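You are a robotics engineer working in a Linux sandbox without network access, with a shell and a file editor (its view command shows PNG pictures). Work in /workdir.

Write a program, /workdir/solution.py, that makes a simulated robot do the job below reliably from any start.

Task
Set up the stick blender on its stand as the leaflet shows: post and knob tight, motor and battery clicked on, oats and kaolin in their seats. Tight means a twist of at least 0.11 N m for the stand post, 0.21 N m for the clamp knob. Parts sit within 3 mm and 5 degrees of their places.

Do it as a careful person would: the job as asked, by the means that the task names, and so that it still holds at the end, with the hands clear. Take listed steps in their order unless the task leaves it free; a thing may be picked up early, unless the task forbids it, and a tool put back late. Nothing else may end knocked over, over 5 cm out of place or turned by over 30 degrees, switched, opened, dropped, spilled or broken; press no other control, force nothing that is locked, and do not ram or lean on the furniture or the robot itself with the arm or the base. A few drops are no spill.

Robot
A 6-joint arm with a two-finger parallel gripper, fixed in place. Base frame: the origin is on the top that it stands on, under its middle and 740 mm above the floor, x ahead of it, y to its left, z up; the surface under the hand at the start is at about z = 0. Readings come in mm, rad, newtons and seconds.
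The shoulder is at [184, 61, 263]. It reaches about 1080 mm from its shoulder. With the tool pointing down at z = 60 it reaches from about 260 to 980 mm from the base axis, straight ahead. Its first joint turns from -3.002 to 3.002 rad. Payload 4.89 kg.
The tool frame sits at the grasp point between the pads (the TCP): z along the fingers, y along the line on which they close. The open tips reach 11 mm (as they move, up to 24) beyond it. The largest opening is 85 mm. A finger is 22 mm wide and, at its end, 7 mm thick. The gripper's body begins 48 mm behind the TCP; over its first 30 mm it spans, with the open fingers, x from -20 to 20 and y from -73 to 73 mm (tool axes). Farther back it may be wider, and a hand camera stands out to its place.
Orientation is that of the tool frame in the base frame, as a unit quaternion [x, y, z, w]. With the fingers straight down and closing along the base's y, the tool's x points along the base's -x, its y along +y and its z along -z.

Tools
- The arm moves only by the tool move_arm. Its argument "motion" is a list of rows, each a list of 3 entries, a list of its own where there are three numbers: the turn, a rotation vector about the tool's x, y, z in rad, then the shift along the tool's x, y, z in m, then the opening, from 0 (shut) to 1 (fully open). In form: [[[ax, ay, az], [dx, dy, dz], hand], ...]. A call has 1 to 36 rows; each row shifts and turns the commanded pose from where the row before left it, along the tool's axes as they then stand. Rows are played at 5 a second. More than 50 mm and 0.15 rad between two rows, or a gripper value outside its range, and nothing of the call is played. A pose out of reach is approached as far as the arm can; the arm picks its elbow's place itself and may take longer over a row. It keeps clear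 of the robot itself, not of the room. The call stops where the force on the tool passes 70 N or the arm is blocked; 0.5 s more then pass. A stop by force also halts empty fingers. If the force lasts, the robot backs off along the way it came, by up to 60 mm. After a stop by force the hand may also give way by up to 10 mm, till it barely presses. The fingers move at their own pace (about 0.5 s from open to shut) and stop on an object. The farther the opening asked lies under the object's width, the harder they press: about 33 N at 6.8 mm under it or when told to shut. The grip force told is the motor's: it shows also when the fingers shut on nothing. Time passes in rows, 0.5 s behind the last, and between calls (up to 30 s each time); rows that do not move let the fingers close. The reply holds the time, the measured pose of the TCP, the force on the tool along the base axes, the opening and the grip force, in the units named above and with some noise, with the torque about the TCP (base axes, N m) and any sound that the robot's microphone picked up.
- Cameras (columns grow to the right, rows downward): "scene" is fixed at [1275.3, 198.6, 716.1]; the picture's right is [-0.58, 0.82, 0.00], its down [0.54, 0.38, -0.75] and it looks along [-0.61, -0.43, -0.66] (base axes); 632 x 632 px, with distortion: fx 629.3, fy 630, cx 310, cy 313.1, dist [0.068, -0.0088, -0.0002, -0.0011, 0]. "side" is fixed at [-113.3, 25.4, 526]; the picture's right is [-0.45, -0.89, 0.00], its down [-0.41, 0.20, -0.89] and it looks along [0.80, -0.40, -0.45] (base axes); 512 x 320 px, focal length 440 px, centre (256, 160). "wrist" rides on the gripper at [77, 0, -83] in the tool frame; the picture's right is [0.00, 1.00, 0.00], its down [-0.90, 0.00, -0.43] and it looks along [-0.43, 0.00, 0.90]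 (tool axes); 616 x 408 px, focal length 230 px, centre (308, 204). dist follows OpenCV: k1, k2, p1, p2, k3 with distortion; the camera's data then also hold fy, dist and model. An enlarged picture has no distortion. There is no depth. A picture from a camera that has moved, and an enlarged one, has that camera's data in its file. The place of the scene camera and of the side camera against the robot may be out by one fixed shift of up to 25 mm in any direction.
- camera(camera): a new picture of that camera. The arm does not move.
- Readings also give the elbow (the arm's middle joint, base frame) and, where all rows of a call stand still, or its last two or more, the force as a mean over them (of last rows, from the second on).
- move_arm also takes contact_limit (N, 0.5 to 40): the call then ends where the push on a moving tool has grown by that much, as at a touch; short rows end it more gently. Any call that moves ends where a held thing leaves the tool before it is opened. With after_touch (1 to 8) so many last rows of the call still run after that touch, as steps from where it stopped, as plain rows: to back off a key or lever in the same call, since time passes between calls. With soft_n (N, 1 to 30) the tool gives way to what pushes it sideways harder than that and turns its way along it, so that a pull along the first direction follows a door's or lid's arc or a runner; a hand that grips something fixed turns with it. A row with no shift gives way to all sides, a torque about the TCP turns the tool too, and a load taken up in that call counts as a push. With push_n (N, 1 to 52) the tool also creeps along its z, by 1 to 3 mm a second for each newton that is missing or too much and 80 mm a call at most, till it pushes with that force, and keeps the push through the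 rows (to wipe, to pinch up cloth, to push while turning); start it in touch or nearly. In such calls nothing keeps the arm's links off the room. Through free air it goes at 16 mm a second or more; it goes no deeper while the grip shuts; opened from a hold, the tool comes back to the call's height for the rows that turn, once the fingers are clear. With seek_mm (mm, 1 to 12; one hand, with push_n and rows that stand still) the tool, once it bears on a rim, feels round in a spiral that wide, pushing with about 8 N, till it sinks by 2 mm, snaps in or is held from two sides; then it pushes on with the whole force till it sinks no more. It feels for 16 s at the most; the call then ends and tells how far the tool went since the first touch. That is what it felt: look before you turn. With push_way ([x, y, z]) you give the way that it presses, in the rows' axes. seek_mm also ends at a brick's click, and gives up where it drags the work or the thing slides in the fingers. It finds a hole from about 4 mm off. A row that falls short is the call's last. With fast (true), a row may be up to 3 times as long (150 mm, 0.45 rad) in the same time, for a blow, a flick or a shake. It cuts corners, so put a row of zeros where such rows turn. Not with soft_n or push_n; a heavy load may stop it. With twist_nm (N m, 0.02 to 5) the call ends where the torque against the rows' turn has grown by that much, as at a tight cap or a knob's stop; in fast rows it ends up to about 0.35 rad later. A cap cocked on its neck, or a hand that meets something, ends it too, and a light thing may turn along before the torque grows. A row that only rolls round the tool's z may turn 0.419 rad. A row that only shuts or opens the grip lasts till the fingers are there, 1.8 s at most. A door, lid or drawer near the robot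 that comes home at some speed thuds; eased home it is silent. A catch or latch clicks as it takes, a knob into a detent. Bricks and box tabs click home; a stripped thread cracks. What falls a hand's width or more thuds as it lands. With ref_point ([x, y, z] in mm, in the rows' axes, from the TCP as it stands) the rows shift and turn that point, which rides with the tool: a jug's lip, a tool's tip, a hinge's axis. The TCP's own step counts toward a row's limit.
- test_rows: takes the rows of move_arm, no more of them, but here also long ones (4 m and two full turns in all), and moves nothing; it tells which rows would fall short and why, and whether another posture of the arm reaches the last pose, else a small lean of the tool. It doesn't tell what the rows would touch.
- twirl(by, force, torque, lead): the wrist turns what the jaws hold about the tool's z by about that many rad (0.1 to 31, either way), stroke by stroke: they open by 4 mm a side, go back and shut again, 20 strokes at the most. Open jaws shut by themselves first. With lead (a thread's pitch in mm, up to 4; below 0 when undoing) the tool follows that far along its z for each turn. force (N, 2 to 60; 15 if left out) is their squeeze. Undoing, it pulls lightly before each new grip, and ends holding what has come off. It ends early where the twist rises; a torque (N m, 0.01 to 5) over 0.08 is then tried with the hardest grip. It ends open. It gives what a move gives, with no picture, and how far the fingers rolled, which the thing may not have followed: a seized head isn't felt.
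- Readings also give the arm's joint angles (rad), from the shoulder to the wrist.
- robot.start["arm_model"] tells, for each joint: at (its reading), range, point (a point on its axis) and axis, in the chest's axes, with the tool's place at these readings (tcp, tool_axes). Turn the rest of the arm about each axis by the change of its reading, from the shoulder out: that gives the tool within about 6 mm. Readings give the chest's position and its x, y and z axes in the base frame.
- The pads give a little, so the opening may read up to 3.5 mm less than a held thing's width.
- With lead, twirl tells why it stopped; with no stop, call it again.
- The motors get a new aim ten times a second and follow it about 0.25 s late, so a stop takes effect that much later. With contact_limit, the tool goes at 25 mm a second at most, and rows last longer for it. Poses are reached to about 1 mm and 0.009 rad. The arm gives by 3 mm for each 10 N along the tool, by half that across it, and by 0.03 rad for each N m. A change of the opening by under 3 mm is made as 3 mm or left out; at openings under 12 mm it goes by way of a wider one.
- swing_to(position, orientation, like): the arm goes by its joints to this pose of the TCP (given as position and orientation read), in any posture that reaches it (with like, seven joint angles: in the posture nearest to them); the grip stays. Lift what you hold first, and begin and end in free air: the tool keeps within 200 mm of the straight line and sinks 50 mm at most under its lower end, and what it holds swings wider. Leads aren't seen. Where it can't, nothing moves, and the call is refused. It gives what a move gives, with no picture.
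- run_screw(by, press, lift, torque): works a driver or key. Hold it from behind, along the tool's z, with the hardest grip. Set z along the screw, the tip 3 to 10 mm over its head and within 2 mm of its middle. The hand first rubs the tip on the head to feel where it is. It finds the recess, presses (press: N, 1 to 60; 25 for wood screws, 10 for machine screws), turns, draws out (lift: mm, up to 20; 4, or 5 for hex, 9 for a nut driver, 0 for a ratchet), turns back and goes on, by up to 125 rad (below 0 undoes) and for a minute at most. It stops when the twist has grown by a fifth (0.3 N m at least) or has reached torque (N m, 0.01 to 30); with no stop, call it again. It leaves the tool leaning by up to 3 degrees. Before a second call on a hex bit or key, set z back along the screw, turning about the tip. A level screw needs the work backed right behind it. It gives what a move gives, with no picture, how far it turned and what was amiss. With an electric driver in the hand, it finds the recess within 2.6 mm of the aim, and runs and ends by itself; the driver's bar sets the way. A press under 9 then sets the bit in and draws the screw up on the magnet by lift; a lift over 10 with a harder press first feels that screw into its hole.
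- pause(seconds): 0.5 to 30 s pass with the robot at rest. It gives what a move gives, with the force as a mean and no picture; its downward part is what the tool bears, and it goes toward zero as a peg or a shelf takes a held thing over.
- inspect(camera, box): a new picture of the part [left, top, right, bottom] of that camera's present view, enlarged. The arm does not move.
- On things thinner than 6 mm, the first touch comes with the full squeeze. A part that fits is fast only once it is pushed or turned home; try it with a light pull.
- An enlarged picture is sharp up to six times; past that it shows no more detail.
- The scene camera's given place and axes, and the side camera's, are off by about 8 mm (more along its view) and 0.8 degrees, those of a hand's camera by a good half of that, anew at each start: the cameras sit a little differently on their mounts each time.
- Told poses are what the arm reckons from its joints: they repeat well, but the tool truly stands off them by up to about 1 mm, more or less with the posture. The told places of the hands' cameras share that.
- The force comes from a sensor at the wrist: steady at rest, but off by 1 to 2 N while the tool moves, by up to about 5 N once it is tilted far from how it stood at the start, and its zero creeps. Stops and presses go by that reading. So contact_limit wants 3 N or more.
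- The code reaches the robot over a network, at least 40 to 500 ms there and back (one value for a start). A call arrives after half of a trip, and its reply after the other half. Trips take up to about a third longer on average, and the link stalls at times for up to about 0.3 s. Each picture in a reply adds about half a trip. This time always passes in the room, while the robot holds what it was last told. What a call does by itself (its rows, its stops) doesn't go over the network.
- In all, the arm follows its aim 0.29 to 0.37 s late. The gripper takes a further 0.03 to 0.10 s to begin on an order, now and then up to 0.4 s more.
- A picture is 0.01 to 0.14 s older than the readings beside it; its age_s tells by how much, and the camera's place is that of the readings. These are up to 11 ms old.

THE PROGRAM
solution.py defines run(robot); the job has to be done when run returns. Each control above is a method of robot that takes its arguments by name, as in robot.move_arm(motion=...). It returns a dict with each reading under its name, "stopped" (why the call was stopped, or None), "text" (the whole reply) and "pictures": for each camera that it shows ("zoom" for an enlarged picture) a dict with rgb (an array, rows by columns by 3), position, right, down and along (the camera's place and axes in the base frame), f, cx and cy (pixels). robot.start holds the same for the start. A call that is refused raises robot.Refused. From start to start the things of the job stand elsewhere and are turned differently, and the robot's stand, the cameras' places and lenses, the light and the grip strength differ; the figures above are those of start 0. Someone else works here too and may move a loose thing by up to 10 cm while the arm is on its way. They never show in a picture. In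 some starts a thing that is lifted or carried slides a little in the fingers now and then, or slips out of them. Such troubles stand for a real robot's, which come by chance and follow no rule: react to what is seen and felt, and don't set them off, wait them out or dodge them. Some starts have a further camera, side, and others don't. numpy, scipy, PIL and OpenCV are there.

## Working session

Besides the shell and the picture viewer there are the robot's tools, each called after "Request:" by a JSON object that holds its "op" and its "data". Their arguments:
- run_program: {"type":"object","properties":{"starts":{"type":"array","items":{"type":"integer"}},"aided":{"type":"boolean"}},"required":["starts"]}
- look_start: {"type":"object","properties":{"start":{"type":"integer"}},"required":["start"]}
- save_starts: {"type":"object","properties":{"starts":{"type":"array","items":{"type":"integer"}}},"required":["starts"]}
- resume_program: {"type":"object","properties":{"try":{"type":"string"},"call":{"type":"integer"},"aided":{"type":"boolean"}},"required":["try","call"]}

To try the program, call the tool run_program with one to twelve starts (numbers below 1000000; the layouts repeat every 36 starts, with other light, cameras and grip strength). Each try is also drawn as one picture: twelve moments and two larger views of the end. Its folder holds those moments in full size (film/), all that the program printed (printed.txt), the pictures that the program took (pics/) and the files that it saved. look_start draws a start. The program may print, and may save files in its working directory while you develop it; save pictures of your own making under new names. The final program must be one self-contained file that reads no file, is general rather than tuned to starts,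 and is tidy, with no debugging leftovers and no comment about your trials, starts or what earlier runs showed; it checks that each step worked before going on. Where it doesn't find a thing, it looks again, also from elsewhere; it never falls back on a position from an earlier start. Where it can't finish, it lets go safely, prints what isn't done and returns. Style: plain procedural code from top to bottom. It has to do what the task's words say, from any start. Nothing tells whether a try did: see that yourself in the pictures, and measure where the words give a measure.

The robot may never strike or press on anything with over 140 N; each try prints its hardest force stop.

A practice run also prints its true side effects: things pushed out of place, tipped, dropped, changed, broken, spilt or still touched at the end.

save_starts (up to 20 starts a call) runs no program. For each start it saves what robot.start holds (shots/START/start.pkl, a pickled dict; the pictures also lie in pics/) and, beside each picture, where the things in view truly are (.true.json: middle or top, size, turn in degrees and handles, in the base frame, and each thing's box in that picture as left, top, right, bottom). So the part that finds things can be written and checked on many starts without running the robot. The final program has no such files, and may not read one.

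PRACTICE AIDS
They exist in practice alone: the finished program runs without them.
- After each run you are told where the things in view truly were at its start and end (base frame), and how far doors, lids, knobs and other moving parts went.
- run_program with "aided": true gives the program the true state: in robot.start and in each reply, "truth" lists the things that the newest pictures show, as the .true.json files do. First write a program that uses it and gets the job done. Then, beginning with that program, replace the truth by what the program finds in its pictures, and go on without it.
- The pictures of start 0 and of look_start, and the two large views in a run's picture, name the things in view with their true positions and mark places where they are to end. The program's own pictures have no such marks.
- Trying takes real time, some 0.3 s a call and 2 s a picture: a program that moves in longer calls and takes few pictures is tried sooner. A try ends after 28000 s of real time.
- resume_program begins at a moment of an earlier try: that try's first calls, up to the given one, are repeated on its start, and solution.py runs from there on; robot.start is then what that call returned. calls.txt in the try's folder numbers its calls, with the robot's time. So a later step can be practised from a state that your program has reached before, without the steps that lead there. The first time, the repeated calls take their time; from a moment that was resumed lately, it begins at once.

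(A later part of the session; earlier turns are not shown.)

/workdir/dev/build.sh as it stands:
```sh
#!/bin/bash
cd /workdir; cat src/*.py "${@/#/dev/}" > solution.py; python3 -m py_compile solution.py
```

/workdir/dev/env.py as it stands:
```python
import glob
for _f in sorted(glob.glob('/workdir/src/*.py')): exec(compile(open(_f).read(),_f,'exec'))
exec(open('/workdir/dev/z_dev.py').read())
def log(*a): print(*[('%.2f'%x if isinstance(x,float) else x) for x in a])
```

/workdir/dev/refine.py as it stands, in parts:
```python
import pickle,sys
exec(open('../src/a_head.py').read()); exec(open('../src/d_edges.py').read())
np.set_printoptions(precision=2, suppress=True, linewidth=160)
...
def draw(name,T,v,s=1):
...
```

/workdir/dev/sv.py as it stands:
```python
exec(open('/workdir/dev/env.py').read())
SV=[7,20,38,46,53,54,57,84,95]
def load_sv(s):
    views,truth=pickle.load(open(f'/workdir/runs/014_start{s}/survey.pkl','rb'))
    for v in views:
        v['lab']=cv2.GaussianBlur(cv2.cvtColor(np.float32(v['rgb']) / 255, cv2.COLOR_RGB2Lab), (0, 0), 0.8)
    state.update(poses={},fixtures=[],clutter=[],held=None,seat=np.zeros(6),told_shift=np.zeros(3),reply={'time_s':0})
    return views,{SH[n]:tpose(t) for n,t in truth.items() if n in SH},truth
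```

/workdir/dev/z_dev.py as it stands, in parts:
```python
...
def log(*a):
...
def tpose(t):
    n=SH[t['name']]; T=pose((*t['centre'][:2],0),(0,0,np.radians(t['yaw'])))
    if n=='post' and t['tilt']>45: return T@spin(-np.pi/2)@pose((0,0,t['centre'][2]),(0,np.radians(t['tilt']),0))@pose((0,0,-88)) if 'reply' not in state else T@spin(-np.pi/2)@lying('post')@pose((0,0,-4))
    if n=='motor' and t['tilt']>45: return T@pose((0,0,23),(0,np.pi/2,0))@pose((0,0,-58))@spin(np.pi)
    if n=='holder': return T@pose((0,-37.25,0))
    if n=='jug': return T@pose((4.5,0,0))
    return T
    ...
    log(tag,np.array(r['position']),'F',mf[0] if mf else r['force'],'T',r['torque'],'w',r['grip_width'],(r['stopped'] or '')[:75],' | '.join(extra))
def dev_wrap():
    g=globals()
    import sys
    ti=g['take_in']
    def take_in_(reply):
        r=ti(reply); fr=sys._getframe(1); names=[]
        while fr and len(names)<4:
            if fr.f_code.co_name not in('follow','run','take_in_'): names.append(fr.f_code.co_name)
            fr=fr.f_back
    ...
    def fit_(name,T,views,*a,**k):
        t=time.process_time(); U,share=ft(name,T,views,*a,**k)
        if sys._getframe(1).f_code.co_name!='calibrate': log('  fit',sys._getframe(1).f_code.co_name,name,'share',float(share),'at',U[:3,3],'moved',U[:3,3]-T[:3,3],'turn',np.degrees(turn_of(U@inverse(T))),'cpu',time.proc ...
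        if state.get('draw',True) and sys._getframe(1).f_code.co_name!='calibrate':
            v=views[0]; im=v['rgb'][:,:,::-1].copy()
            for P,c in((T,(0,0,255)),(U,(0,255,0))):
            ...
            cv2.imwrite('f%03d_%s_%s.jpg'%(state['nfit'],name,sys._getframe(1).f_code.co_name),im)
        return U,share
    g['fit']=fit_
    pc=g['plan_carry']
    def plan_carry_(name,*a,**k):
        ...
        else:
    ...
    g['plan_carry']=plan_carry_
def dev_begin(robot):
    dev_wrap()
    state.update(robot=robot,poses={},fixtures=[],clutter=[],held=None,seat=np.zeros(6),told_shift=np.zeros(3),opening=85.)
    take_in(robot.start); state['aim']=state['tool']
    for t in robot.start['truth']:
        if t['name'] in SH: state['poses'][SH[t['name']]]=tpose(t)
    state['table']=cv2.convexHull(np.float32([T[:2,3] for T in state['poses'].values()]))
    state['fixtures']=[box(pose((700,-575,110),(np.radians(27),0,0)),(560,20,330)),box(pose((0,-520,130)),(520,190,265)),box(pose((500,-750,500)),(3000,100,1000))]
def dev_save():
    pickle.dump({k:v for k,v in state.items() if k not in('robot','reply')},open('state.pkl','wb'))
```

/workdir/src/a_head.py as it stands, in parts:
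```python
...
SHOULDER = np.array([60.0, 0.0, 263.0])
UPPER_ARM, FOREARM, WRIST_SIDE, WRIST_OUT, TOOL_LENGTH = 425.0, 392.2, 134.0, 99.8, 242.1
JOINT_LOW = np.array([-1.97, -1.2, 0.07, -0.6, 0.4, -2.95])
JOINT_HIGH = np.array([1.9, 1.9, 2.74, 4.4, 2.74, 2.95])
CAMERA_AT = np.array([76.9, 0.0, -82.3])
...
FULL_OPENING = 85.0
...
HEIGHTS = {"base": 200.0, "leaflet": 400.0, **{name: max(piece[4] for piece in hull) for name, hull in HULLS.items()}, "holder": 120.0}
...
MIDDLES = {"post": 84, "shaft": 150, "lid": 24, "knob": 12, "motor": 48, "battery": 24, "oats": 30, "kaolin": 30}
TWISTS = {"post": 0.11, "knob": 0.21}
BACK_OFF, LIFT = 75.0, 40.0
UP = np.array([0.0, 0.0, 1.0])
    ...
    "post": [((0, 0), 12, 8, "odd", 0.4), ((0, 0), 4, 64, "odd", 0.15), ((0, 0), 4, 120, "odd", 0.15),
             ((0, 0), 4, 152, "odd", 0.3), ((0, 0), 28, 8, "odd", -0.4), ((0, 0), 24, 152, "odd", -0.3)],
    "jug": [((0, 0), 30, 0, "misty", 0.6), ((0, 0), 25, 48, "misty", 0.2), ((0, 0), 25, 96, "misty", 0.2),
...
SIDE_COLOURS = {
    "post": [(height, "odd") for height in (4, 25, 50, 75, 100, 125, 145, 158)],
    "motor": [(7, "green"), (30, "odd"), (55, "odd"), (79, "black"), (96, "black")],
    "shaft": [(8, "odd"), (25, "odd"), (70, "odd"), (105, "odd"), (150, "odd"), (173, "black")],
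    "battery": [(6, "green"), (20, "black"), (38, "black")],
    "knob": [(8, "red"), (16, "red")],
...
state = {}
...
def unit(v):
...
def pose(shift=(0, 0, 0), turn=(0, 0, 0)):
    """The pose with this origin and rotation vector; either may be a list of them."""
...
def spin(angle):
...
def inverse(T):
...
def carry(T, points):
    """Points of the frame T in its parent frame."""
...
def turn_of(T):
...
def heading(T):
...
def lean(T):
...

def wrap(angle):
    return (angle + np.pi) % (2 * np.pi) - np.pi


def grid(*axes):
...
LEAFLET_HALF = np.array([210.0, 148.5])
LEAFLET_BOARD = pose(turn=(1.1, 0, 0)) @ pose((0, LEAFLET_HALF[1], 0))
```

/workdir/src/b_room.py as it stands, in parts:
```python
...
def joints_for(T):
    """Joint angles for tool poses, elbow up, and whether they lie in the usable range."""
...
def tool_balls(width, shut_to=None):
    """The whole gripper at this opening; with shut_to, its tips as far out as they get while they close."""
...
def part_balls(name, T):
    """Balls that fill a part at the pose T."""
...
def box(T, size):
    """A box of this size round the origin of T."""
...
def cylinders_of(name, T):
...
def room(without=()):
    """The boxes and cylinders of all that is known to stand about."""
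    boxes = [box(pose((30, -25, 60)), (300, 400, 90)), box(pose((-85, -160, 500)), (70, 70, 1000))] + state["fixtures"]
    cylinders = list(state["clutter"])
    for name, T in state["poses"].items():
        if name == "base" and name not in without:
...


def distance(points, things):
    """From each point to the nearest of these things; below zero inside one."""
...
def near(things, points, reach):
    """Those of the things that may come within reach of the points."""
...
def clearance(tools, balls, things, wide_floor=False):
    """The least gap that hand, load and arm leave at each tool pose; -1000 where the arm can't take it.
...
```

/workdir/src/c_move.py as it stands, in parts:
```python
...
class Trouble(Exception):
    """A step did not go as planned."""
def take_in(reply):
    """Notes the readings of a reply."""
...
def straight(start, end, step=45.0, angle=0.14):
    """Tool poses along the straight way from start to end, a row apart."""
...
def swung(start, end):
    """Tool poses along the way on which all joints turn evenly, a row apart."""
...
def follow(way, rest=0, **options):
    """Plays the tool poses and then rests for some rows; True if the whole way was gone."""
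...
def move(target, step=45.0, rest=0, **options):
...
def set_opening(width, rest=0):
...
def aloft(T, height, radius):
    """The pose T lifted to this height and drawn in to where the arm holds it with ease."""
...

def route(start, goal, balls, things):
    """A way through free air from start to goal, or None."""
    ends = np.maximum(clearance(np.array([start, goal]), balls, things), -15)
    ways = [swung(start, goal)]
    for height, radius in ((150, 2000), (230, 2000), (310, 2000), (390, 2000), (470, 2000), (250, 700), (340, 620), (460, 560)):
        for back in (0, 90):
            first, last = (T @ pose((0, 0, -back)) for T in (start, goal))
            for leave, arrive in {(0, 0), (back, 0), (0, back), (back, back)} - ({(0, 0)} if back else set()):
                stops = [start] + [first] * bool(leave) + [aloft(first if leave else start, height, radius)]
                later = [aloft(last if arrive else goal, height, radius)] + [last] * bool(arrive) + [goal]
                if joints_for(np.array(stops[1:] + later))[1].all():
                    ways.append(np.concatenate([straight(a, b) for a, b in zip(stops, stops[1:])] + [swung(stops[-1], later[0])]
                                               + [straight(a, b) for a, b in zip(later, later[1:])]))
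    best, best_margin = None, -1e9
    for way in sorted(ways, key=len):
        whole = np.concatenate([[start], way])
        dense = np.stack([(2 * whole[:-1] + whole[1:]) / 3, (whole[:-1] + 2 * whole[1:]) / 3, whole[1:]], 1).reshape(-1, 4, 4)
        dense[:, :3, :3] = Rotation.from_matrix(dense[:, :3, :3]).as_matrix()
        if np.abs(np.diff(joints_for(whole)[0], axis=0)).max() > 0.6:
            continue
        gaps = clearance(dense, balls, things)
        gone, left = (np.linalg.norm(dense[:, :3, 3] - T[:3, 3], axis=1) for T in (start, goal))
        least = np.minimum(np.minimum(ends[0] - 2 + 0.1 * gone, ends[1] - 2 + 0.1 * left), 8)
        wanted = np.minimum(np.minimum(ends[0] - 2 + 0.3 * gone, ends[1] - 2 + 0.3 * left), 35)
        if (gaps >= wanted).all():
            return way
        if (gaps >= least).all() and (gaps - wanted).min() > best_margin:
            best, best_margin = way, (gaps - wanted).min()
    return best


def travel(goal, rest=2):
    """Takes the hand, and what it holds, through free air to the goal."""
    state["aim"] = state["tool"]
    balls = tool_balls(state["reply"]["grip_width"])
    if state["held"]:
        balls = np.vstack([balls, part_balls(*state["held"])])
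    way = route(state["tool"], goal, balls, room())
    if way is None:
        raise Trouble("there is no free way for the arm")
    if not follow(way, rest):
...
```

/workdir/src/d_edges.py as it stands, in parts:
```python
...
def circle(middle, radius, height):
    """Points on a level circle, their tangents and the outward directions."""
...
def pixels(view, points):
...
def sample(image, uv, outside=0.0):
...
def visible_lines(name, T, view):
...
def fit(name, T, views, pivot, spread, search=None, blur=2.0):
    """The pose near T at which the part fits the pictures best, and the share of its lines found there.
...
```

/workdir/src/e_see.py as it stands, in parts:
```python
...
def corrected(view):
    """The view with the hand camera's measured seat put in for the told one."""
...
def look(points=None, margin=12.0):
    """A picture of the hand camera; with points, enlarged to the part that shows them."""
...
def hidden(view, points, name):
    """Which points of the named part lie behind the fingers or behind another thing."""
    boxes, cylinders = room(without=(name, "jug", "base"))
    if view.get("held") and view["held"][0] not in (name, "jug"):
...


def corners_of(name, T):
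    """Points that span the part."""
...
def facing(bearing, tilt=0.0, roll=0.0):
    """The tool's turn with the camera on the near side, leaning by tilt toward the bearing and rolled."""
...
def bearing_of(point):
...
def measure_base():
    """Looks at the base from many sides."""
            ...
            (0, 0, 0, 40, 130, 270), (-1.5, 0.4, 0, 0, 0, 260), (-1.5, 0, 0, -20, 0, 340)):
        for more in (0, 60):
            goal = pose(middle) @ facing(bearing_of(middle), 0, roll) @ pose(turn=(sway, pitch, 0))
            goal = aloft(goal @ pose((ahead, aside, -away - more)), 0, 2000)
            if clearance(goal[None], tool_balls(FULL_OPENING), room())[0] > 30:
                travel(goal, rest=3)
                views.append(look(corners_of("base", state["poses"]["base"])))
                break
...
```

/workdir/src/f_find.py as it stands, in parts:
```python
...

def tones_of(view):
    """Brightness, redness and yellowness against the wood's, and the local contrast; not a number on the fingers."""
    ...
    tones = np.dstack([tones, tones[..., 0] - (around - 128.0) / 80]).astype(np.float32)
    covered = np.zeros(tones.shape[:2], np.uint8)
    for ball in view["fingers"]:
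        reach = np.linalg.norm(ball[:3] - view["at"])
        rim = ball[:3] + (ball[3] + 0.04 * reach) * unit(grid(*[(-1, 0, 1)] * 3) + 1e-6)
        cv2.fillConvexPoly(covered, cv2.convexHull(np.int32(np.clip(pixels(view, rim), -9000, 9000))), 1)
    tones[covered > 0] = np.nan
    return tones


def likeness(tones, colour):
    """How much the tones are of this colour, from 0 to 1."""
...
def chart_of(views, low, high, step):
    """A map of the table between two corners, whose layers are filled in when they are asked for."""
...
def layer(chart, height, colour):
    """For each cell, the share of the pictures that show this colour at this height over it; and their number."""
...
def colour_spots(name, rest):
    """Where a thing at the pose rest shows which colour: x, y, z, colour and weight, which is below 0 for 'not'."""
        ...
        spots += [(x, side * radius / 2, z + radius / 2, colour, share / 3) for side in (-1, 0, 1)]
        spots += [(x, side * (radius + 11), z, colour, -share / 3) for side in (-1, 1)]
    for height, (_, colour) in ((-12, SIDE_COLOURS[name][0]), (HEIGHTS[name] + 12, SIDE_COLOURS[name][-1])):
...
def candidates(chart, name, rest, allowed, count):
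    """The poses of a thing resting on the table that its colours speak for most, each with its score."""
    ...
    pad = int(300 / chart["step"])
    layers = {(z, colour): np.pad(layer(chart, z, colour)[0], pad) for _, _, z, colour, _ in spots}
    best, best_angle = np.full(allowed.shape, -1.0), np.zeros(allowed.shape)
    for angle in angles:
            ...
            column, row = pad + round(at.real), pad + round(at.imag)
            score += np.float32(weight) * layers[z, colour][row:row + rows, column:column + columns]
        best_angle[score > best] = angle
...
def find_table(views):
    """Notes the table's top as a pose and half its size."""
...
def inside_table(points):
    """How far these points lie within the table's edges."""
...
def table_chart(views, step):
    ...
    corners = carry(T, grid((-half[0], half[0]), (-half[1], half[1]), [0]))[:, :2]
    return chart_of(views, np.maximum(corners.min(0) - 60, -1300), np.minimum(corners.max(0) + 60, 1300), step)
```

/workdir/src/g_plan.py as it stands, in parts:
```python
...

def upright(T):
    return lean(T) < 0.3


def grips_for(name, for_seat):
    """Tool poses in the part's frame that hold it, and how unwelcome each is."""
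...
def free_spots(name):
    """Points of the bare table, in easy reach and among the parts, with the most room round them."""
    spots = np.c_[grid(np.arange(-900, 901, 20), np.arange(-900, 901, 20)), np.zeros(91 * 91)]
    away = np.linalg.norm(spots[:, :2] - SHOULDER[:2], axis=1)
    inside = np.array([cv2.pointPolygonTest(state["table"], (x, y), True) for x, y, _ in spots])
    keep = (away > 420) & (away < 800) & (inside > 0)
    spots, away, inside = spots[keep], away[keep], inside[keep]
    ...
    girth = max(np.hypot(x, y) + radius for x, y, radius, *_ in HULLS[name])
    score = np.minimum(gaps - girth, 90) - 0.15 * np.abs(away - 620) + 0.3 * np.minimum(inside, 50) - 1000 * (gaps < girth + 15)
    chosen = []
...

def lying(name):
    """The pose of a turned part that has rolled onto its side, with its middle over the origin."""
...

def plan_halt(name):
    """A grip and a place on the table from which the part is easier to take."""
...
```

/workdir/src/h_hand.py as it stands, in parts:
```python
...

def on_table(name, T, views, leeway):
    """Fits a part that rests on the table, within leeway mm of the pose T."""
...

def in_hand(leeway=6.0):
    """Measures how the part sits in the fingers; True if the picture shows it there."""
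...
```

```bash
cd /workdir && python3 - <<'E'
s=open('src/f_find.py').read()
s=s.replace('''    covered = np.zeros(tones.shape[:2], np.uint8)
    for ball in view["fingers"]:
        reach = np.linalg.norm(ball[:3] - view["at"])
        rim = ball[:3] + (ball[3] + 0.04 * reach) * unit(grid(*[(-1, 0, 1)] * 3) + 1e-6)
        cv2.fillConvexPoly(covered, cv2.convexHull(np.int32(np.clip(pixels(view, rim), -9000, 9000))), 1)
    tones[covered > 0] = np.nan
    return tones
''','''    return blanked(tones, view, view["fingers"] + (0, 0, 0, 4))
''')
s=s.replace('''def tones_of(view):''','''def blanked(tones, view, balls):
    """The tones with no number where the picture shows these balls."""
    covered = np.zeros(tones.shape[:2], np.uint8)
    rim = unit(grid(*[(-1, 0, 1)] * 3))
    for ball in balls[(balls[:, :3] - view["at"]) @ view["axes"][:, 2] > balls[:, 3]]:
        outline = np.clip(pixels(view, ball[:3] + ball[3] * rim), -9000, 9000)
        cv2.fillConvexPoly(covered, cv2.convexHull(np.int32(outline)), 1)
    return np.where(covered[..., None] > 0, np.float32(np.nan), tones)


def tones_of(view):''')
s=s.replace('''    layers = {(z, colour): np.pad(layer(chart, z, colour)[0], pad) for _, _, z, colour, _ in spots}
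''','''    layers = {}
    for _, _, z, colour, weight in spots:
        if (z, colour, weight > 0) not in layers:
            share, seen = layer(chart, z, colour)
            layers[z, colour, weight > 0] = np.pad(share + np.float32(0.6 * (weight < 0) * (seen == 0)), pad)
''').replace("layers[z, colour][row:","layers[z, colour, weight > 0][row:")
s=s.replace('''    return chart_of(views, np.maximum(corners.min(0) - 60, -1300), np.minimum(corners.max(0) + 60, 1300), step)
''','''    return chart_of(views, np.maximum(corners.min(0) - 60, (-600, -1300)), np.minimum(corners.max(0) + 60, 1300), step)


def map_room(views):
    """Notes the table, the leaflets on it and the wall behind them."""
    state["leaflets"], state["fixtures"] = [], []
    find_table(views)
    chart = table_chart(views, 8.0)
    search = grid(np.arange(-32, 33, 8), np.arange(-16, 17, 8), [0], [0], [0], (-0.05, 0, 0.05))
    found = [T for score, T in candidates(chart, "leaflet", np.eye(4), inside_table(chart["cells"]) > 20, 3) if score > 0.8]
    state["leaflets"] = [fit("leaflet", T, views, T, (20, 20, 0, 0, 0, 0.1), search, blur=8.0)[0] for T in found]
    for T in state["leaflets"]:
        state["fixtures"] += [box(T @ LEAFLET_BOARD @ pose((0, 0, -22)), (*(2 * LEAFLET_HALF + 8), 50)),
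                              box(T @ pose((0, 140, 85)), (2 * LEAFLET_HALF[0] + 8, 106, 170))]
    table, half = state["table"]
    back = state["leaflets"][0][:3, 1] if state["leaflets"] else table[:3, 3]
    side = np.sign(table[:3, 0] @ back)
    state["fixtures"].append(box(table @ pose((side * (half[0] + 96), 0, 500)), (200, 6000, 3000)))


def find_clutter(views):
    """Notes what else stands on the table near the parts."""
    balls = np.vstack([part_balls(name, T) for name, T in state["poses"].items() if name != "base"]) + (0, 0, 0, 8)
    chart = table_chart([dict(view, tones=blanked(view["tones"], view, balls)) for view in views], 5.0)
    state["clutter"] = []
    cells = np.dstack([chart["cells"], np.full(chart["cells"].shape[:2], 12.0)])
    solid = (inside_table(cells) > 25) & (distance(cells, room()) > 20)
    solid &= np.min([np.linalg.norm(cells - T[:3, 3], axis=2) for T in state["poses"].values()], 0) < 260
    tops = np.zeros(solid.shape)
    for height in (8, 24, 48, 80, 120, 160):
        share, seen = layer(chart, height, "odd")
        solid &= (share > 0.62) & (seen >= 2)
        tops[cv2.morphologyEx(np.uint8(solid), cv2.MORPH_OPEN, np.ones((2, 2))) > 0] = 1.3 * height + 16
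    while tops.any():
        cell = np.unravel_index(tops.argmax(), tops.shape)
        group = (tops > 0) & (np.linalg.norm(cells - cells[cell], axis=2) < 36)
        middle, radius = cv2.minEnclosingCircle(np.float32(cells[group][:, :2]))
        state["clutter"].append((np.r_[middle, tops[cell] / 2], UP, radius + 6, tops[cell] / 2))
        tops[group] = 0
''')
s+='''# ---------------------------------------------------------------- looking for the parts

def overlook(height=480.0):
    """Wide pictures of the table from high up, round the spot that the scene camera is aimed at."""
    scene = state["robot"].start["pictures"]["scene"]
    at, along = np.array(scene["position"]), np.array(scene["along"])
    middle = bearing_of(at - along * at[2] / along[2])
    views = []
    for side, tilt, away in ((0.5, 0.65, 470), (0.25, 0.2, 490), (0, 0.75, 500), (-0.25, 0.2, 490), (-0.5, 0.65, 470)):
        bearing = max(middle + side, -1.5)
        spot = SHOULDER * (1, 1, 0) + (away * np.cos(bearing), away * np.sin(bearing), height)
        goals = pose(spot) @ facing((bearing + middle + side) / 2, tilt, np.array([np.pi, 3.0, 2.8, 2.6, -3.0, -2.8, -2.6]))
        usable = joints_for(goals)[1]
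        if usable.any():
            travel(goals[usable.argmax()], rest=3)
            views.append(look())
    return views


def go_to_see(name, T, away, others=()):
    """Takes the camera to about this far from a thing, with a free view and from another side than the other views."""
    points = corners_of(name, T)
    middle = (points.min(0) + points.max(0)) / 2
    swing, tilt, roll, more = grid(np.radians(np.arange(-135, 181, 45)), (0.0, 0.35, 0.7), np.radians(np.arange(-135, 181, 45)),
                                   (0, 90, 200)).T
    keep = (tilt > 0) | (swing == 0)
    turns = spin(bearing_of(middle) + swing[keep]) @ pose(turn=(np.pi - tilt[keep, None]) * (0, 1, 0)) @ spin(roll[keep])
    goals = pose(middle) @ turns @ pose((20, 0, 83) - (away + more[keep, None]) * UP)
    goals = np.concatenate([[state["tool"]], goals])
    gaps = clearance(goals, tool_balls(FULL_OPENING), room())
    gaps[0] = 50
    goals = goals[gaps > 20]
    eyes = carry(goals, [CAMERA_AT])[:, 0]
    rays = points[::7, None] + np.linspace(0.03, 0.9, 16)[:, None] * (eyes[:, None, None] - points[::7, None])
    covered = (distance(rays, near(room(without=(name, "base", "unknown")), points, 300)) < 0).any(2).mean(1)
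    local = carry(inverse(goals), points)
    ahead = local[..., 2] - CAMERA_AT[2]
    aside = (np.abs(local[..., 1]) > np.where(local[..., 0] > 77 - 0.62 * ahead, 0.9, 0.36) * ahead) | (
        local[..., 0] > 77 + 0.22 * ahead) | (local[..., 0] < 77 - 1.1 * ahead)
    cost = 8 * covered + 8 * aside.mean(1) + np.abs(np.linalg.norm(eyes - middle, axis=1) - away) / 130
    cost += 0.4 * np.abs(joints_for(goals)[0] - joints_for(state["tool"])[0]).max(1) + 0.6 * (np.arange(len(goals)) > 0)
    cost += 4 * np.maximum(0.65 - unit(eyes - middle)[:, 2], 0)
    for view in others:
        cost += 8 * np.maximum(0.55 - np.linalg.norm(unit(eyes - middle) - unit(view["at"] - middle), axis=1), 0)
    for best in np.argsort(cost)[:5]:
        if best == 0 or travel(goals[best], rest=3, insist=False):
            return


def colour_score(name, T, view):
    """How well one picture bears out the colours of a part at the pose T."""
    foot = pose(T[:3, 3] * (1, 1, 0))
    if upright(T):
        spots, frame = colour_spots(name, T), T
    else:
        spots = colour_spots(name, lying(name))
        frame = foot @ spin(np.arctan2(T[1, 2], T[0, 2])) @ pose(-lying(name)[:3, 3] * (1, 1, 0))
    tones = sample(tones_of(view), pixels(view, carry(frame, [spot[:3] for spot in spots])), np.nan)
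    return sum(weight * np.nan_to_num(likeness(tone, colour), nan=0.4) for tone, (*_, colour, weight) in zip(tones, spots))


def on_table(name, T, views, leeway):
    """Fits a part that rests on the table, within leeway mm of the pose T."""
    middle = carry(T, [(0, 0, MIDDLES.get(name, 0))])[0]
    turns = name in ("jug", "holder", "base") or not upright(T)
    steps = np.linspace(-leeway, leeway, 9)
    search = grid(steps, steps, [0], [0], [0], np.linspace(-1, 1, 5) * leeway / 80 if turns else [0])
    return fit(name, T, views, pose(middle), (leeway, leeway, 0, 0, 0, turns * leeway / 60), search, blur=max(leeway / 4, 1.5))


def confirm(name, T):
    """Looks closely at a place where the part seems to be; gives how sure that is, and its pose."""
    go_to_see(name, T, 340)
    views = [look(corners_of(name, T), 75 if name == "jug" else 35)]
    if name == "jug":
        steps = np.arange(-20, 21, 5)
        turns = [fit(name, T @ spin(turn), views, T, (20, 20, 0, 0, 0, 0.5),
                     grid(steps, steps, [0], [0], [0], np.radians(np.arange(-30, 30, 7.5))), blur=4.0)
                 for turn in np.radians(np.arange(0, 360, 60))]
        T = max(turns, key=lambda result: result[1])[0]
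    guesses = [T]
    if not upright(T) and name in ("post", "shaft"):
        middle = pose(carry(T, [(0, 0, HEIGHTS[name] / 2)])[0])
        guesses = [middle @ spin(turn) @ inverse(middle) @ T @ pose((0, 0, shift)) for turn in (0, np.pi) for shift in (-16, 0, 16)]
    T, share = max((on_table(name, guess, views, 12) for guess in guesses), key=lambda result: result[1])
    colours = colour_score(name, T, views[0])
    return min(share / (0.3 if name == "jug" else 0.42), colours / 0.3), T


def pick_out(name, chart, fallen):
    """Finds the part on the chart and notes its pose; True if it is there."""
    cells = np.dstack([chart["cells"], np.full(chart["cells"].shape[:2], 14.0)])
    allowed = inside_table(cells) > 0
    allowed[allowed] = distance(cells[allowed], (room(without=(name, "unknown"))[0], [
        piece for other, T in state["poses"].items() if other not in (name, "base") for piece in cylinders_of(other, T)])) > 8
    rests = [np.eye(4)] + [lying(name) for _ in range(name in SIDE_COLOURS and (fallen or name in ("post", "motor")))]
    found = sorted((guess for rest in rests for guess in candidates(chart, name, rest, allowed, 3)), key=lambda guess: -guess[0])
    best = 1.0, None
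    for score, T in found[:4]:
        if score > max(0.25, 0.5 * found[0][0]) and best[0] < 1.3:
            best = max(best, confirm(name, T), key=lambda result: result[0])
    if best[1] is not None:
        state["poses"][name] = best[1]
    return best[1] is not None


def search_for(name):
    """Looks for a part that is not where it was: first round that place, then all over the table."""
    last = state["poses"].pop(name, None)
    state["unknown"] = True
    set_opening(FULL_OPENING)
    try:
        if last is not None:
            last, views = pose(last[:3, 3] * (1, 1, 0)), []
            for _ in range(3):
                go_to_see(name, last, 430, views)
                views.append(look())
            if pick_out(name, chart_of(views, last[:2, 3] - 330, last[:2, 3] + 330, 3.0), True):
                return
        for height in (480, 400):
            if pick_out(name, table_chart(overlook(height), 4.0), True):
                return
    finally:
        state["unknown"] = False
    raise Trouble(f"the {name} is not to be found")


def survey():
    """Maps the table, measures the base and the hand camera, and finds all parts."""
    move(aloft(state["tool"], 430, 560))
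    for height in (480, 420, 540):
        views = overlook(height)
        map_room(views)
        chart = table_chart(views, 4.0)
        for _, T in candidates(chart, "base", np.eye(4), inside_table(chart["cells"]) > 40, 1):
            state["poses"]["base"] = on_table("base", T, views, 16)[0]
        if "base" in state["poses"] and measure_base():
            break
    else:
        raise Trouble("the base is not to be found")
    views = [corrected(view) for view in views]
    map_room(views)
    chart = table_chart(views, 4.0)
    missing = [name for name in ("lid", "jug", "knob", "oats", "kaolin", "motor", "holder", "battery", "shaft", "post")
               if not pick_out(name, chart, False)]
    for name in missing:
        search_for(name)
    find_clutter(views)
    state["unknown"] = False


'''
open('src/f_find.py','w').write(s)

s=open('src/h_hand.py').read()
s=s[:s.index('def on_table')]+s[s.index('def in_hand'):]
open('src/h_hand.py','w').write(s)

s=open('src/b_room.py').read()
s=s.replace('''    cylinders = list(state["clutter"])
''','''    if state["unknown"] and "unknown" not in without:
        boxes.append(box(pose(), (4000, 4000, 2 * TALLEST)))
    cylinders = list(state["clutter"])
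''').replace('''    """The boxes and cylinders of all that is known to stand about."""''','''    """The boxes and cylinders of all that stands about; while a part's place is unknown, it may stand anywhere."""''')
open('src/b_room.py','w').write(s)
s=open('src/a_head.py').read()
s=s.replace("BACK_OFF, LIFT = 75.0, 40.0","BACK_OFF, LIFT, TALLEST = 75.0, 40.0, 182.0").replace("JOINT_LOW = np.array([-1.97,","JOINT_LOW = np.array([-2.06,")
open('src/a_head.py','w').write(s)
s=open('src/e_see.py').read()
s=s.replace('room(without=(name, "jug", "base"))','room(without=(name, "jug", "base", "unknown"))')
s=s.replace('''    boxes, cylinders = room(without=(name, "jug", "base", "unknown"))
''','''    boxes, cylinders = room(without=(name, "jug", "base", "unknown"))
    cylinders = cylinders[len(state["clutter"]):]
''')
s=s.replace('''            if clearance(goal[None], tool_balls(FULL_OPENING), room())[0] > 30:
                travel(goal, rest=3)
''','''            if clearance(goal[None], tool_balls(FULL_OPENING), room())[0] > 22 and travel(goal, rest=3, insist=False):
''').replace("for more in (0, 60):","for more in (0, 40, 90):")
open('src/e_see.py','w').write(s)

s=open('src/c_move.py').read()
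s=s[:s.index('def route(')]+'''def route(start, goal, balls, things):
    """A way through free air from start to goal, over the top of all that may have been moved; or None."""
    ends = clearance(np.array([start, goal]), balls, things)
    hang = max((T[2, 3] - carry(T, balls[:, :3])[:, 2] + balls[:, 3]).max() for T in (start, goal))
    ways = [swung(start, goal)]
    for more, radius in ((20, 2000), (90, 2000), (170, 2000), (260, 2000), (40, 700), (150, 620), (270, 560)):
        for leave, arrive in itertools.product((0, 90), repeat=2):
            first, last = start @ pose((0, 0, -leave)), goal @ pose((0, 0, -arrive))
            stops = [start] + [first] * bool(leave) + [aloft(first, TALLEST + hang + more, radius)]
            later = [aloft(last, TALLEST + hang + more, radius)] + [last] * bool(arrive) + [goal]
            if joints_for(np.array(stops[1:] + later))[1].all():
                ways.append(np.concatenate([straight(a, b) for a, b in zip(stops, stops[1:])] + [swung(stops[-1], later[0])]
                                           + [straight(a, b) for a, b in zip(later, later[1:])]))
    best, best_margin = None, -1e9
    for way in sorted(ways, key=len):
        whole = np.concatenate([[start], way])
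        dense = np.stack([(2 * whole[:-1] + whole[1:]) / 3, (whole[:-1] + 2 * whole[1:]) / 3, whole[1:]], 1).reshape(-1, 4, 4)
        dense[:, :3, :3] = Rotation.from_matrix(dense[:, :3, :3]).as_matrix()
        if np.abs(np.diff(joints_for(whole)[0], axis=0)).max() > 0.6:
            continue
        gaps = clearance(dense, balls, things)
        gone, left = (np.linalg.norm(dense[:, :3, 3] - T[:3, 3], axis=1) for T in (start, goal))
        least = np.minimum(np.minimum(ends[0] - 2 + 0.1 * gone, ends[1] - 2 + 0.1 * left), 8)
        wanted = np.minimum(np.minimum(ends[0] - 2 + 0.3 * gone, ends[1] - 2 + 0.3 * left), 35)
        between = np.min([np.linalg.norm(dense[:, :2, 3] - T[:2, 3], axis=1) for T in (start, goal)], 0) > 60
        low = (carry(dense[between], balls[:, :3])[..., 2] - balls[:, 3] < TALLEST).any()
        margin = min((gaps - wanted).min(), 0) - 6 * low
        if (gaps >= np.maximum(least, -200)).all() and margin > best_margin:
            best, best_margin = way, margin
        if best_margin == 0:
            break
    return best


def travel(goal, rest=2, insist=True):
    """Takes the hand, and what it holds, through free air to the goal; False if there is no way."""
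    state["aim"] = state["tool"]
    balls = tool_balls(state["reply"]["grip_width"])
    if state["held"]:
        balls = np.vstack([balls, part_balls(*state["held"])])
    way = route(state["tool"], goal, balls, room(without=("unknown",)))
    if way is None and insist:
        raise Trouble("there is no free way for the arm")
    if way is not None and not follow(way, rest):
        raise Trouble("the arm was stopped on its way")
    return way is not None


'''
open('src/c_move.py','w').write(s)

s=open('src/g_plan.py').read()
s=s.replace('''    inside = np.array([cv2.pointPolygonTest(state["table"], (x, y), True) for x, y, _ in spots])
    keep = (away > 420) & (away < 800) & (inside > 0)''','''    inside = inside_table(spots)
    keep = (away > 420) & (away < 800) & (inside > 80) & (np.linalg.norm(spots - state["poses"]["base"][:3, 3], axis=1) < 550)''')
s=s.replace("0.3 * np.minimum(inside, 50)","0.3 * np.minimum(inside, 190)").replace("in easy reach and among the parts, with","in easy reach, with")
s=s.replace('''def upright(T):
    return lean(T) < 0.3


''','')
i=s.index('def lying(name)'); j=s.index('def plan_halt')
ly=s[i:j]; s=s[:i]+s[j:]
open('src/g_plan.py','w').write(s)
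s=open('src/a_head.py').read()
s=s.replace('''def wrap(angle):''','''def upright(T):
    return lean(T) < 0.3


'''+ly+'''def wrap(angle):''')
open('src/a_head.py','w').write(s)

s=open('dev/z_dev.py').read()
s=s[:s.index('def dev_begin')]+'''def dev_begin(robot):
    dev_wrap()
    state.update(robot=robot,poses={},fixtures=[],leaflets=[],clutter=[],held=None,unknown=True,seat=np.zeros(6),told_shift=np.zeros(3),opening=85.)
    take_in(robot.start); state['aim']=state['tool']
def dev_save(name='state.pkl'):
    pickle.dump({k:v for k,v in state.items() if k not in('robot','reply')},open(name,'wb'))
'''
s=s.replace("    pc=g['plan_carry']","""    cf=g['confirm']
    def confirm_(name,T):
        state['quiet']=True; sure,U=cf(name,T); state['quiet']=False
        log('  confirm',name,'up' if upright(T) else 'lying','sure',float(sure),'at',carry(U,[(0,0,MIDDLES.get(name,0))])[0],'yaw %.0f'%np.degrees(heading(U)),'from',carry(T,[(0,0,MIDDLES.get(name,0))])[0],'share/col',state.get('lastshare'),state.get('lastcol'))
        draw(name,state['lastview'],T,U,'confirm'); return sure,U
    g['confirm']=confirm_
    cs=g['colour_score']
    def colour_score_(name,T,view):
        c=cs(name,T,view); state['lastcol']='%.2f'%c; state['lastview']=view; state['lastshare']='%.2f'%max([sh for U,sh in state['fits'][-40:] if U is T]+[0]); return c
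    g['colour_score']=colour_score_
    pc=g['plan_carry']""")
i=s.index("        if sys._getframe(1).f_code.co_name!='calibrate': log"); j=s.index("        return U,share")
s=s[:i]+'''        who=sys._getframe(1).f_code.co_name; state['fits']=state.get('fits',[])[-40:]+[(U,share)]
        if who!='calibrate' and not state.get('quiet'):
            log('  fit',who,name,'share',float(share),'at',U[:3,3],'moved',U[:3,3]-T[:3,3],'turn',np.degrees(turn_of(U@inverse(T))))
            if name!='leaflet': draw(name,views[0],T,U,who)
'''+s[j:]
s=s.replace("def dev_wrap():",'''def draw(name,v,T,U,who):
    im=v['rgb'][:,:,::-1].copy()
    for P,c in((T,(0,0,255)),(U,(0,255,0))):
        for u in pixels(v,carry(P,visible_lines(name,P,v)[0])): cv2.circle(im,(int(u[0]*8),int(u[1]*8)),6,c,-1,cv2.LINE_AA,3)
    state['nfit']=state.get('nfit',0)+1
    cv2.imwrite('f%03d_%s_%s.jpg'%(state['nfit'],name,who),im)
def dev_wrap():''')
s=s.replace("if k not in('robot','reply')","if k not in('robot','reply','lastview','fits')")
open('dev/z_dev.py','w').write(s)
E
cat > dev/e9.py <<'E'
def run(robot):
    dev_begin(robot)
    try: survey()
    except Trouble as e: print('trouble',e)
    log('clutter',[(c[0].round(),round(c[2])) for c in state['clutter']]); log('cpu',time.process_time())
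    dev_save()
E
sed -i "s/state.update(poses={},fixtures=\[\],clutter=\[\],held=None,seat=np.zeros(6),told_shift=np.zeros(3),reply/state.update(poses={},unknown=False,leaflets=[],fixtures=[],clutter=[],held=None,seat=np.zeros(6),told_shift=np.zeros(3),reply/" dev/sv.py
cat > /tmp/t.py <<'E'
exec(open('/workdir/dev/sv.py').read())
def confirm(name,T):
    G=P[name]; m=lambda T: carry(T,[(0,0,MIDDLES.get(name,0))])[0]; d=np.linalg.norm(m(T)-m(G)); tries.append(name[:4]+('' if d<25 else '!'))
    return (2 if d<25 and upright(G)==upright(T) else 0),G
for s in SV:
    views,P,tr=load_sv(s); state.pop('wood',None); t0=time.process_time()
    map_room(views); chart=table_chart(views,4.); state['poses']['base']=P['base']; tries=[]
    miss=[n for n in ("lid", "jug", "knob", "oats", "kaolin", "motor", "holder", "battery", "shaft", "post") if not pick_out(n,chart,False)]
    find_clutter(views)
    print(s,len(state['leaflets']),' '.join(tries),miss,len(state['clutter']),[tuple(int(x) for x in (*c[0][:2],2*c[3],c[2])) for c in state['clutter']][:12],'%.0fs'%(time.process_time()-t0))
E
python3 /tmp/t.py
```

```text
7 3 lid jug knob oats kaol moto hold batt shaf post [] 12 [(240, -219, 224, 24), (240, -194, 120, 15), (637, -162, 120, 29), (663, -147, 78, 25), (751, -104, 78, 24), (430, -522, 47, 13), (245, -289, 47, 19), (357, -244, 47, 13), (355, -182, 47, 17), (297, -182, 47, 18), (770, -89, 47, 16), (297, -244, 26, 20)] 19s
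20 3 lid jug knob oats kaol moto hold batt shaf post! post! post [] 5 [(152, -279, 78, 23), (268, -238, 47, 18), (210, -239, 47, 19), (212, -168, 47, 17), (267, -174, 47, 16)] 18s
38 3 lid jug knob oats kaol moto hold batt shaf post [] 9 [(42, -262, 78, 26), (443, -171, 78, 29), (414, -159, 78, 18), (329, -122, 47, 27), (50, -294, 26, 19), (106, -248, 26, 15), (160, -249, 26, 18), (-10, -244, 26, 11), (310, -104, 26, 11)] 16s
46 3 lid jug knob oats kaol moto hold batt shaf post [] 7 [(466, -160, 120, 34), (100, -284, 78, 26), (447, -50, 78, 26), (445, -24, 78, 18), (155, -244, 47, 16), (210, -239, 47, 18), (210, -174, 47, 19)] 15s
53 3 lid jug knob oats kaol moto hold batt shaf post [] 7 [(322, -292, 120, 30), (420, -256, 120, 28), (438, -242, 120, 25), (43, -289, 47, 22), (297, -296, 26, 11), (105, -248, 26, 15), (162, -248, 26, 16)] 16s
54 3 lid jug knob oats kaol moto hold batt shaf post [] 7 [(317, -170, 78, 30), (140, -635, 47, 17), (398, -238, 47, 26), (300, -150, 47, 24), (162, -247, 26, 13), (210, -247, 26, 18), (212, -180, 26, 18)] 16s
57 3 lid jug knob oats kaol moto hold batt shaf post [] 9 [(60, -635, 78, 24), (625, -140, 78, 31), (607, -130, 78, 22), (47, -285, 47, 22), (162, -242, 47, 18), (725, -197, 47, 33), (710, -175, 47, 13), (107, -245, 26, 15), (647, -130, 26, 8)] 17s
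84 3 lid jug knob oats kaol moto hold batt shaf post! post! post! post! ['post'] 9 [(435, -357, 78, 41), (380, -345, 78, 32), (350, -347, 78, 21), (200, -287, 78, 24), (475, -359, 47, 19), (255, -239, 47, 19), (310, -242, 47, 20), (310, -174, 47, 19), (255, -177, 47, 20)] 19s
95 3 lid jug knob oats kaol moto hold batt shaf post [] 6 [(200, -281, 78, 22), (422, -633, 47, 9), (257, -239, 47, 22), (256, -170, 47, 18), (310, -170, 47, 17), (312, -240, 26, 15)] 19s
```

```bash
cd /workdir && python3 - <<'E'
s=open('dev/z_dev.py').read()
i=s.index("    if n=='post' and t['tilt']>45"); j=s.index("    if n=='motor' and")
s=s[:i]+"    if n=='post' and t['tilt']>45: return T@spin(-np.pi/2*(t['centre'][2]>15))@lying('post')@pose((0,0,-4))\n"+s[j:]
open('dev/z_dev.py','w').write(s)
E
cat > /tmp/t2.py <<'E'
exec(open('/workdir/dev/sv.py').read())
for s in SV:
    views,P,tr=load_sv(s); state.pop('wood',None)
    map_room(views); chart=table_chart(views,4.); state['poses']=dict(P); G=state['poses'].pop('post'); out=[]
    def confirm(name,T): return 0,T
    cd=candidates
    def candidates(*a):
        r=cd(*a)
        for sc,T in r:
            l=carry(inverse(G),carry(T,[(0,0,84)]))[0]-(0,0,84); out.append('%s%.2f(%.0f,%.0f,a%.0f)'%('U' if upright(T) else 'L',sc,np.hypot(*l[:2]),l[2],np.degrees(np.arccos(np.clip(T[:3,2]@G[:3,2],-1,1)))))
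        return r
    pick_out('post',chart,False); candidates=cd
    print(s,*out)
E
python3 /tmp/t2.py
```

```text
7 U0.49(122,-471,a92) U0.46(133,-419,a92) U0.41(117,-455,a92) L0.71(2,-12,a3) L0.59(304,-1216,a161) L0.53(321,-1252,a26)
20 U0.49(1187,-0,a0) U0.48(1,-0,a0) U0.45(463,-0,a0) L0.52(1289,-71,a92) L0.47(308,-71,a92) L0.46(470,-71,a92)
38 U0.46(803,683,a92) U0.42(401,498,a92) U0.42(262,645,a92) L0.65(3,-4,a4) L0.56(260,-263,a26) L0.51(353,902,a56)
46 U0.49(395,-107,a92) U0.45(970,-215,a92) U0.45(889,-129,a92) L0.78(1,3,a3) L0.56(4,-29,a175) L0.56(3,36,a3)
53 U0.48(68,-77,a92) U0.48(144,979,a92) U0.45(96,327,a92) L0.70(4,-2,a2) L0.55(671,774,a102) L0.54(175,252,a110)
54 U0.49(249,-133,a92) U0.43(561,-433,a92) U0.43(777,-572,a92) L0.62(3,0,a4) L0.55(428,-882,a55) L0.52(415,-802,a57)
57 U0.50(407,-489,a92) U0.47(727,-813,a92) U0.42(747,-857,a92) L0.74(0,3,a1) L0.52(727,-961,a151) L0.52(4,37,a1)
84 U0.51(133,128,a92) U0.45(257,1014,a92) U0.45(193,1015,a92) L0.55(4,29,a1) L0.52(412,1024,a91) L0.51(340,1030,a89)
95 U0.46(286,-1160,a92) U0.45(322,-1157,a92) U0.44(70,-341,a92) L0.69(10,4,a86) L0.55(47,-4,a93) L0.53(101,-2,a94)
```

```bash
cd /workdir && python3 - <<'E'
s=open('src/f_find.py').read()
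s=s.replace("colour, -share / 3) for side in (-1, 1)]","colour, -share / 2.2) for side in (-1, 1)]")
s=s.replace("for shift in (-16, 0, 16)]","for shift in (-30, -15, 0, 15, 30)]")
s=s.replace('''    allowed = inside_table(cells) > 0
''','''    allowed = (inside_table(cells) > 0) & (np.linalg.norm(cells - SHOULDER * (1, 1, 0), axis=2) < 1200)
    allowed &= np.abs(np.arctan2(cells[..., 1], cells[..., 0] - SHOULDER[0])) < 2.1
''')
s=s.replace("for score, T in found[:4]:","for score, T in found[:5]:").replace("max(0.25, 0.5 * found[0][0])","max(0.2, 0.45 * found[0][0])")
open('src/f_find.py','w').write(s)
s=open('src/a_head.py').read()
s=s.replace('((0, 0), 28, 8, "odd", -0.4), ((0, 0), 24, 152, "odd", -0.3)]','((0, 0), 28, 8, "odd", -0.55), ((0, 0), 24, 152, "odd", -0.4)]')
open('src/a_head.py','w').write(s)
E
python3 /tmp/t2.py; dev/build.sh z_dev.py e9.py; git add -A src dev >/dev/null; git commit -qm survey
```

```text
7 U0.36(122,-471,a92) U0.35(133,-419,a92) U0.31(68,-84,a92) L0.64(2,-12,a3) L0.46(1,21,a174) L0.43(100,-472,a26)
20 U0.41(371,-0,a0) U0.40(1,-0,a0) U0.36(463,-0,a0) L0.41(251,-71,a92) L0.37(308,-71,a92) L0.35(586,-71,a92)
38 U0.31(207,155,a92) U0.29(68,-69,a92) U0.29(280,157,a92) L0.58(3,-13,a175) L0.48(260,-263,a26) L0.45(1,19,a174)
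46 U0.41(395,-107,a92) U0.39(280,-93,a92) U0.33(69,-71,a92) L0.73(1,3,a3) L0.53(4,-29,a175) L0.53(3,36,a3)
53 U0.41(68,-77,a92) U0.33(96,327,a92) U0.32(117,222,a92) L0.64(4,-2,a2) L0.46(5,28,a2) L0.46(2,-33,a175)
54 U0.39(249,-133,a92) U0.35(154,-80,a92) U0.31(72,17,a92) L0.55(4,6,a4) L0.41(1,-25,a3) L0.39(8,37,a169)
57 U0.42(411,-487,a92) U0.32(320,-410,a92) U0.30(68,-73,a92) L0.68(2,-1,a1) L0.49(2,32,a1) L0.45(4,-36,a176)
84 U0.49(133,128,a92) U0.37(133,180,a92) U0.30(193,186,a92) L0.48(4,29,a1) L0.44(199,72,a156) L0.41(4,61,a176)
95 U0.39(70,-341,a92) U0.37(73,-289,a92) U0.31(57,-398,a92) L0.62(10,4,a86) L0.48(101,-2,a94) L0.45(47,-4,a93)bash: git: command not found
bash: git: command not found
```

Request:
{"op": "run_program", "data": {"starts": [15,20,84], "aided": true}}

```text
start 15: the program ran to its end; ended at 15 s after 6 calls; force stops 0; side effects: none; picture: runs/015_start15/film.png
truly, at the start (base frame, mm): blender stand base middle [237.0, -635.0, 15.0], turned -134.0 degrees; blending jug middle [354.0, -850.0, 60.0], turned 137.0 degrees; stand blender shaft middle [490.0, -601.0, 90.0], turned 172.0 degrees; splash lid middle [38.0, -543.0, 17.0], turned 139.0 degrees; holder arm middle [144.0, -488.0, 7.0], turned -139.0 degrees; oats dose jar middle [-119.0, -641.0, 28.0], turned 46.0 degrees; kaolin dose jar middle [211.0, -326.0, 28.0], turned -106.0 degrees; stand post middle [249.0, -438.0, 13.0], turned -143.0 degrees; clamp knob middle [406.0, -472.0, 11.0], turned 53.0 degrees; blender motor middle [398.0, -679.0, 23.0], turned -164.0 degrees; battery pack middle [103.0, -308.0, 22.0], turned 79.0 degrees; letter n block middle [5.0, -285.0, 12.0], turned -135.0 degrees; letter l block middle [-34.0, -246.0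, 12.0], turned -45.0 degrees; letter a block middle [51.0, -239.0, 12.0], turned 135.0 degrees; lock wedge middle [-105.0, -239.0, 11.0], turned 135.0 degrees; soap stamp leaflet middle [-305.0, -355.0, 133.0], turned 135.0 degrees
truly, at the end (base frame, mm): blender stand base middle [237.0, -635.0, 15.0], turned -134.0 degrees; blending jug middle [354.0, -850.0, 60.0], turned 137.0 degrees; stand blender shaft middle [490.0, -601.0, 90.0], turned 172.0 degrees; splash lid middle [38.0, -543.0, 17.0], turned 139.0 degrees; holder arm middle [144.0, -488.0, 7.0], turned -139.0 degrees; oats dose jar middle [-119.0, -641.0, 28.0], turned 46.0 degrees; kaolin dose jar middle [211.0, -326.0, 28.0], turned -106.0 degrees; stand post middle [249.0, -438.0, 13.0], turned -143.0 degrees; clamp knob middle [406.0, -472.0, 11.0], turned 53.0 degrees; blender motor middle [398.0, -679.0, 23.0], turned -164.0 degrees; battery pack middle [103.0, -308.0, 22.0], turned 79.0 degrees
trouble the arm was stopped on its way

start 20: the program ran to its end; ended at 127 s after 52 calls; force stops 0; side effects: none; picture: runs/015_start20/film.png
truly, at the start (base frame, mm): blender stand base middle [700.0, -233.0, 15.0], turned 122.0 degrees; blending jug middle [1019.0, -413.0, 60.0], turned -116.0 degrees; stand blender shaft middle [952.0, -222.0, 90.0], turned -176.0 degrees; splash lid middle [483.0, -421.0, 17.0], turned 179.0 degrees; holder arm middle [471.0, -283.0, 7.0], turned 80.0 degrees; oats dose jar middle [364.0, -428.0, 28.0], turned -125.0 degrees; kaolin dose jar middle [447.0, -144.0, 28.0], turned 11.0 degrees; stand post middle [596.0, -416.0, 88.0], turned 170.0 degrees; clamp knob middle [523.0, -138.0, 11.0], turned -21.0 degrees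; blender motor middle [763.0, -454.0, 23.0], turned -28.0 degrees; battery pack middle [357.0, -238.0, 22.0], turned -93.0 degrees
truly, at the end (base frame, mm): blender stand base middle [700.0, -233.0, 15.0], turned 122.0 degrees; blending jug middle [1019.0, -413.0, 60.0], turned -116.0 degrees; stand blender shaft middle [952.0, -222.0, 90.0], turned -176.0 degrees; splash lid middle [483.0, -421.0, 17.0], turned 179.0 degrees; holder arm middle [471.0, -283.0, 7.0], turned 80.0 degrees; oats dose jar middle [364.0, -428.0, 28.0], turned -125.0 degrees; kaolin dose jar middle [447.0, -144.0, 28.0], turned 11.0 degrees; stand post middle [596.0, -416.0, 88.0], turned 170.0 degrees; clamp knob middle [523.0, -138.0, 11.0], turned -21.0 degrees; blender motor middle [763.0, -454.0, 23.0], turned -28.0 degrees; battery pack middle [357.0, -238.0, 22.0], turned -93.0 degrees; blender stand leaflet middle [705.0, -592.0, 133.0], turned 180.0 degrees

start 84: the program ran to its end; ended at 143 s after 59 calls; force stops 0; side effects: none; picture: runs/015_start84/film.png
truly, at the start (base frame, mm): blender stand base middle [766.0, -321.0, 15.0], turned 179.0 degrees; blending jug middle [1023.0, -434.0, 60.0], turned 103.0 degrees; stand blender shaft middle [903.0, -136.0, 90.0], turned -176.0 degrees; splash lid middle [553.0, -362.0, 17.0], turned 88.0 degrees; holder arm middle [435.0, -135.0, 7.0], turned 101.0 degrees; oats dose jar middle [434.0, -525.0, 28.0], turned 35.0 degrees; kaolin dose jar middle [428.0, -292.0, 28.0], turned 92.0 degrees; stand post middle [429.0, -359.0, 16.0], turned -91.0 degrees; clamp knob middle [511.0, -223.0, 11.0], turned 168.0 degrees; blender motor middle [1016.0, -86.0, 23.0], turned -47.0 degrees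; battery pack middle [712.0, -126.0, 22.0], turned 112.0 degrees; soap stamp leaflet middle [135.0, -517.0, 133.0], turned 180.0 degrees; lock wedge middle [195.0, -293.0, 11.0], turned 180.0 degrees; letter n block middle [305.0, -248.0, 12.0], turned -90.0 degrees; letter l block middle [250.0, -248.0, 12.0], turned 0.0 degrees; letter a block middle [305.0, -183.0, 12.0], turned 180.0 degrees
truly, at the end (base frame, mm): blender stand base middle [766.0, -321.0, 15.0], turned 179.0 degrees; blending jug middle [1023.0, -434.0, 60.0], turned 103.0 degrees; stand blender shaft middle [903.0, -136.0, 90.0], turned -176.0 degrees; splash lid middle [553.0, -362.0, 17.0], turned 88.0 degrees; holder arm middle [435.0, -135.0, 7.0], turned 101.0 degrees; oats dose jar middle [434.0, -525.0, 28.0], turned 35.0 degrees; kaolin dose jar middle [428.0, -292.0, 28.0], turned 92.0 degrees; stand post middle [429.0, -359.0, 16.0], turned -91.0 degrees; clamp knob middle [511.0, -223.0, 11.0], turned 168.0 degrees; blender motor middle [1016.0, -86.0, 23.0], turned -47.0 degrees; battery pack middle [712.0, -126.0, 22.0], turned 112.0 degrees; letter n block middle [305.0, -248.0, 12.0], turned -90.0 degrees; letter a block middle [305.0, -183.0, 12.0], turned 180.0 degrees; letter l block middle [250.0, -248.0, 12.0], turned 0.0 degrees; letter t block middle [250.0, -183.0, 12.0], turned 180.0 degrees; lock wedge middle [195.0, -293.0, 11.0], turned 180.0 degrees
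truly, parts that move: light switch rocker turns from -7 (shut) to 7 (open) degrees: 7 at the start, 7 to 7 on the way, 7 at the end
```

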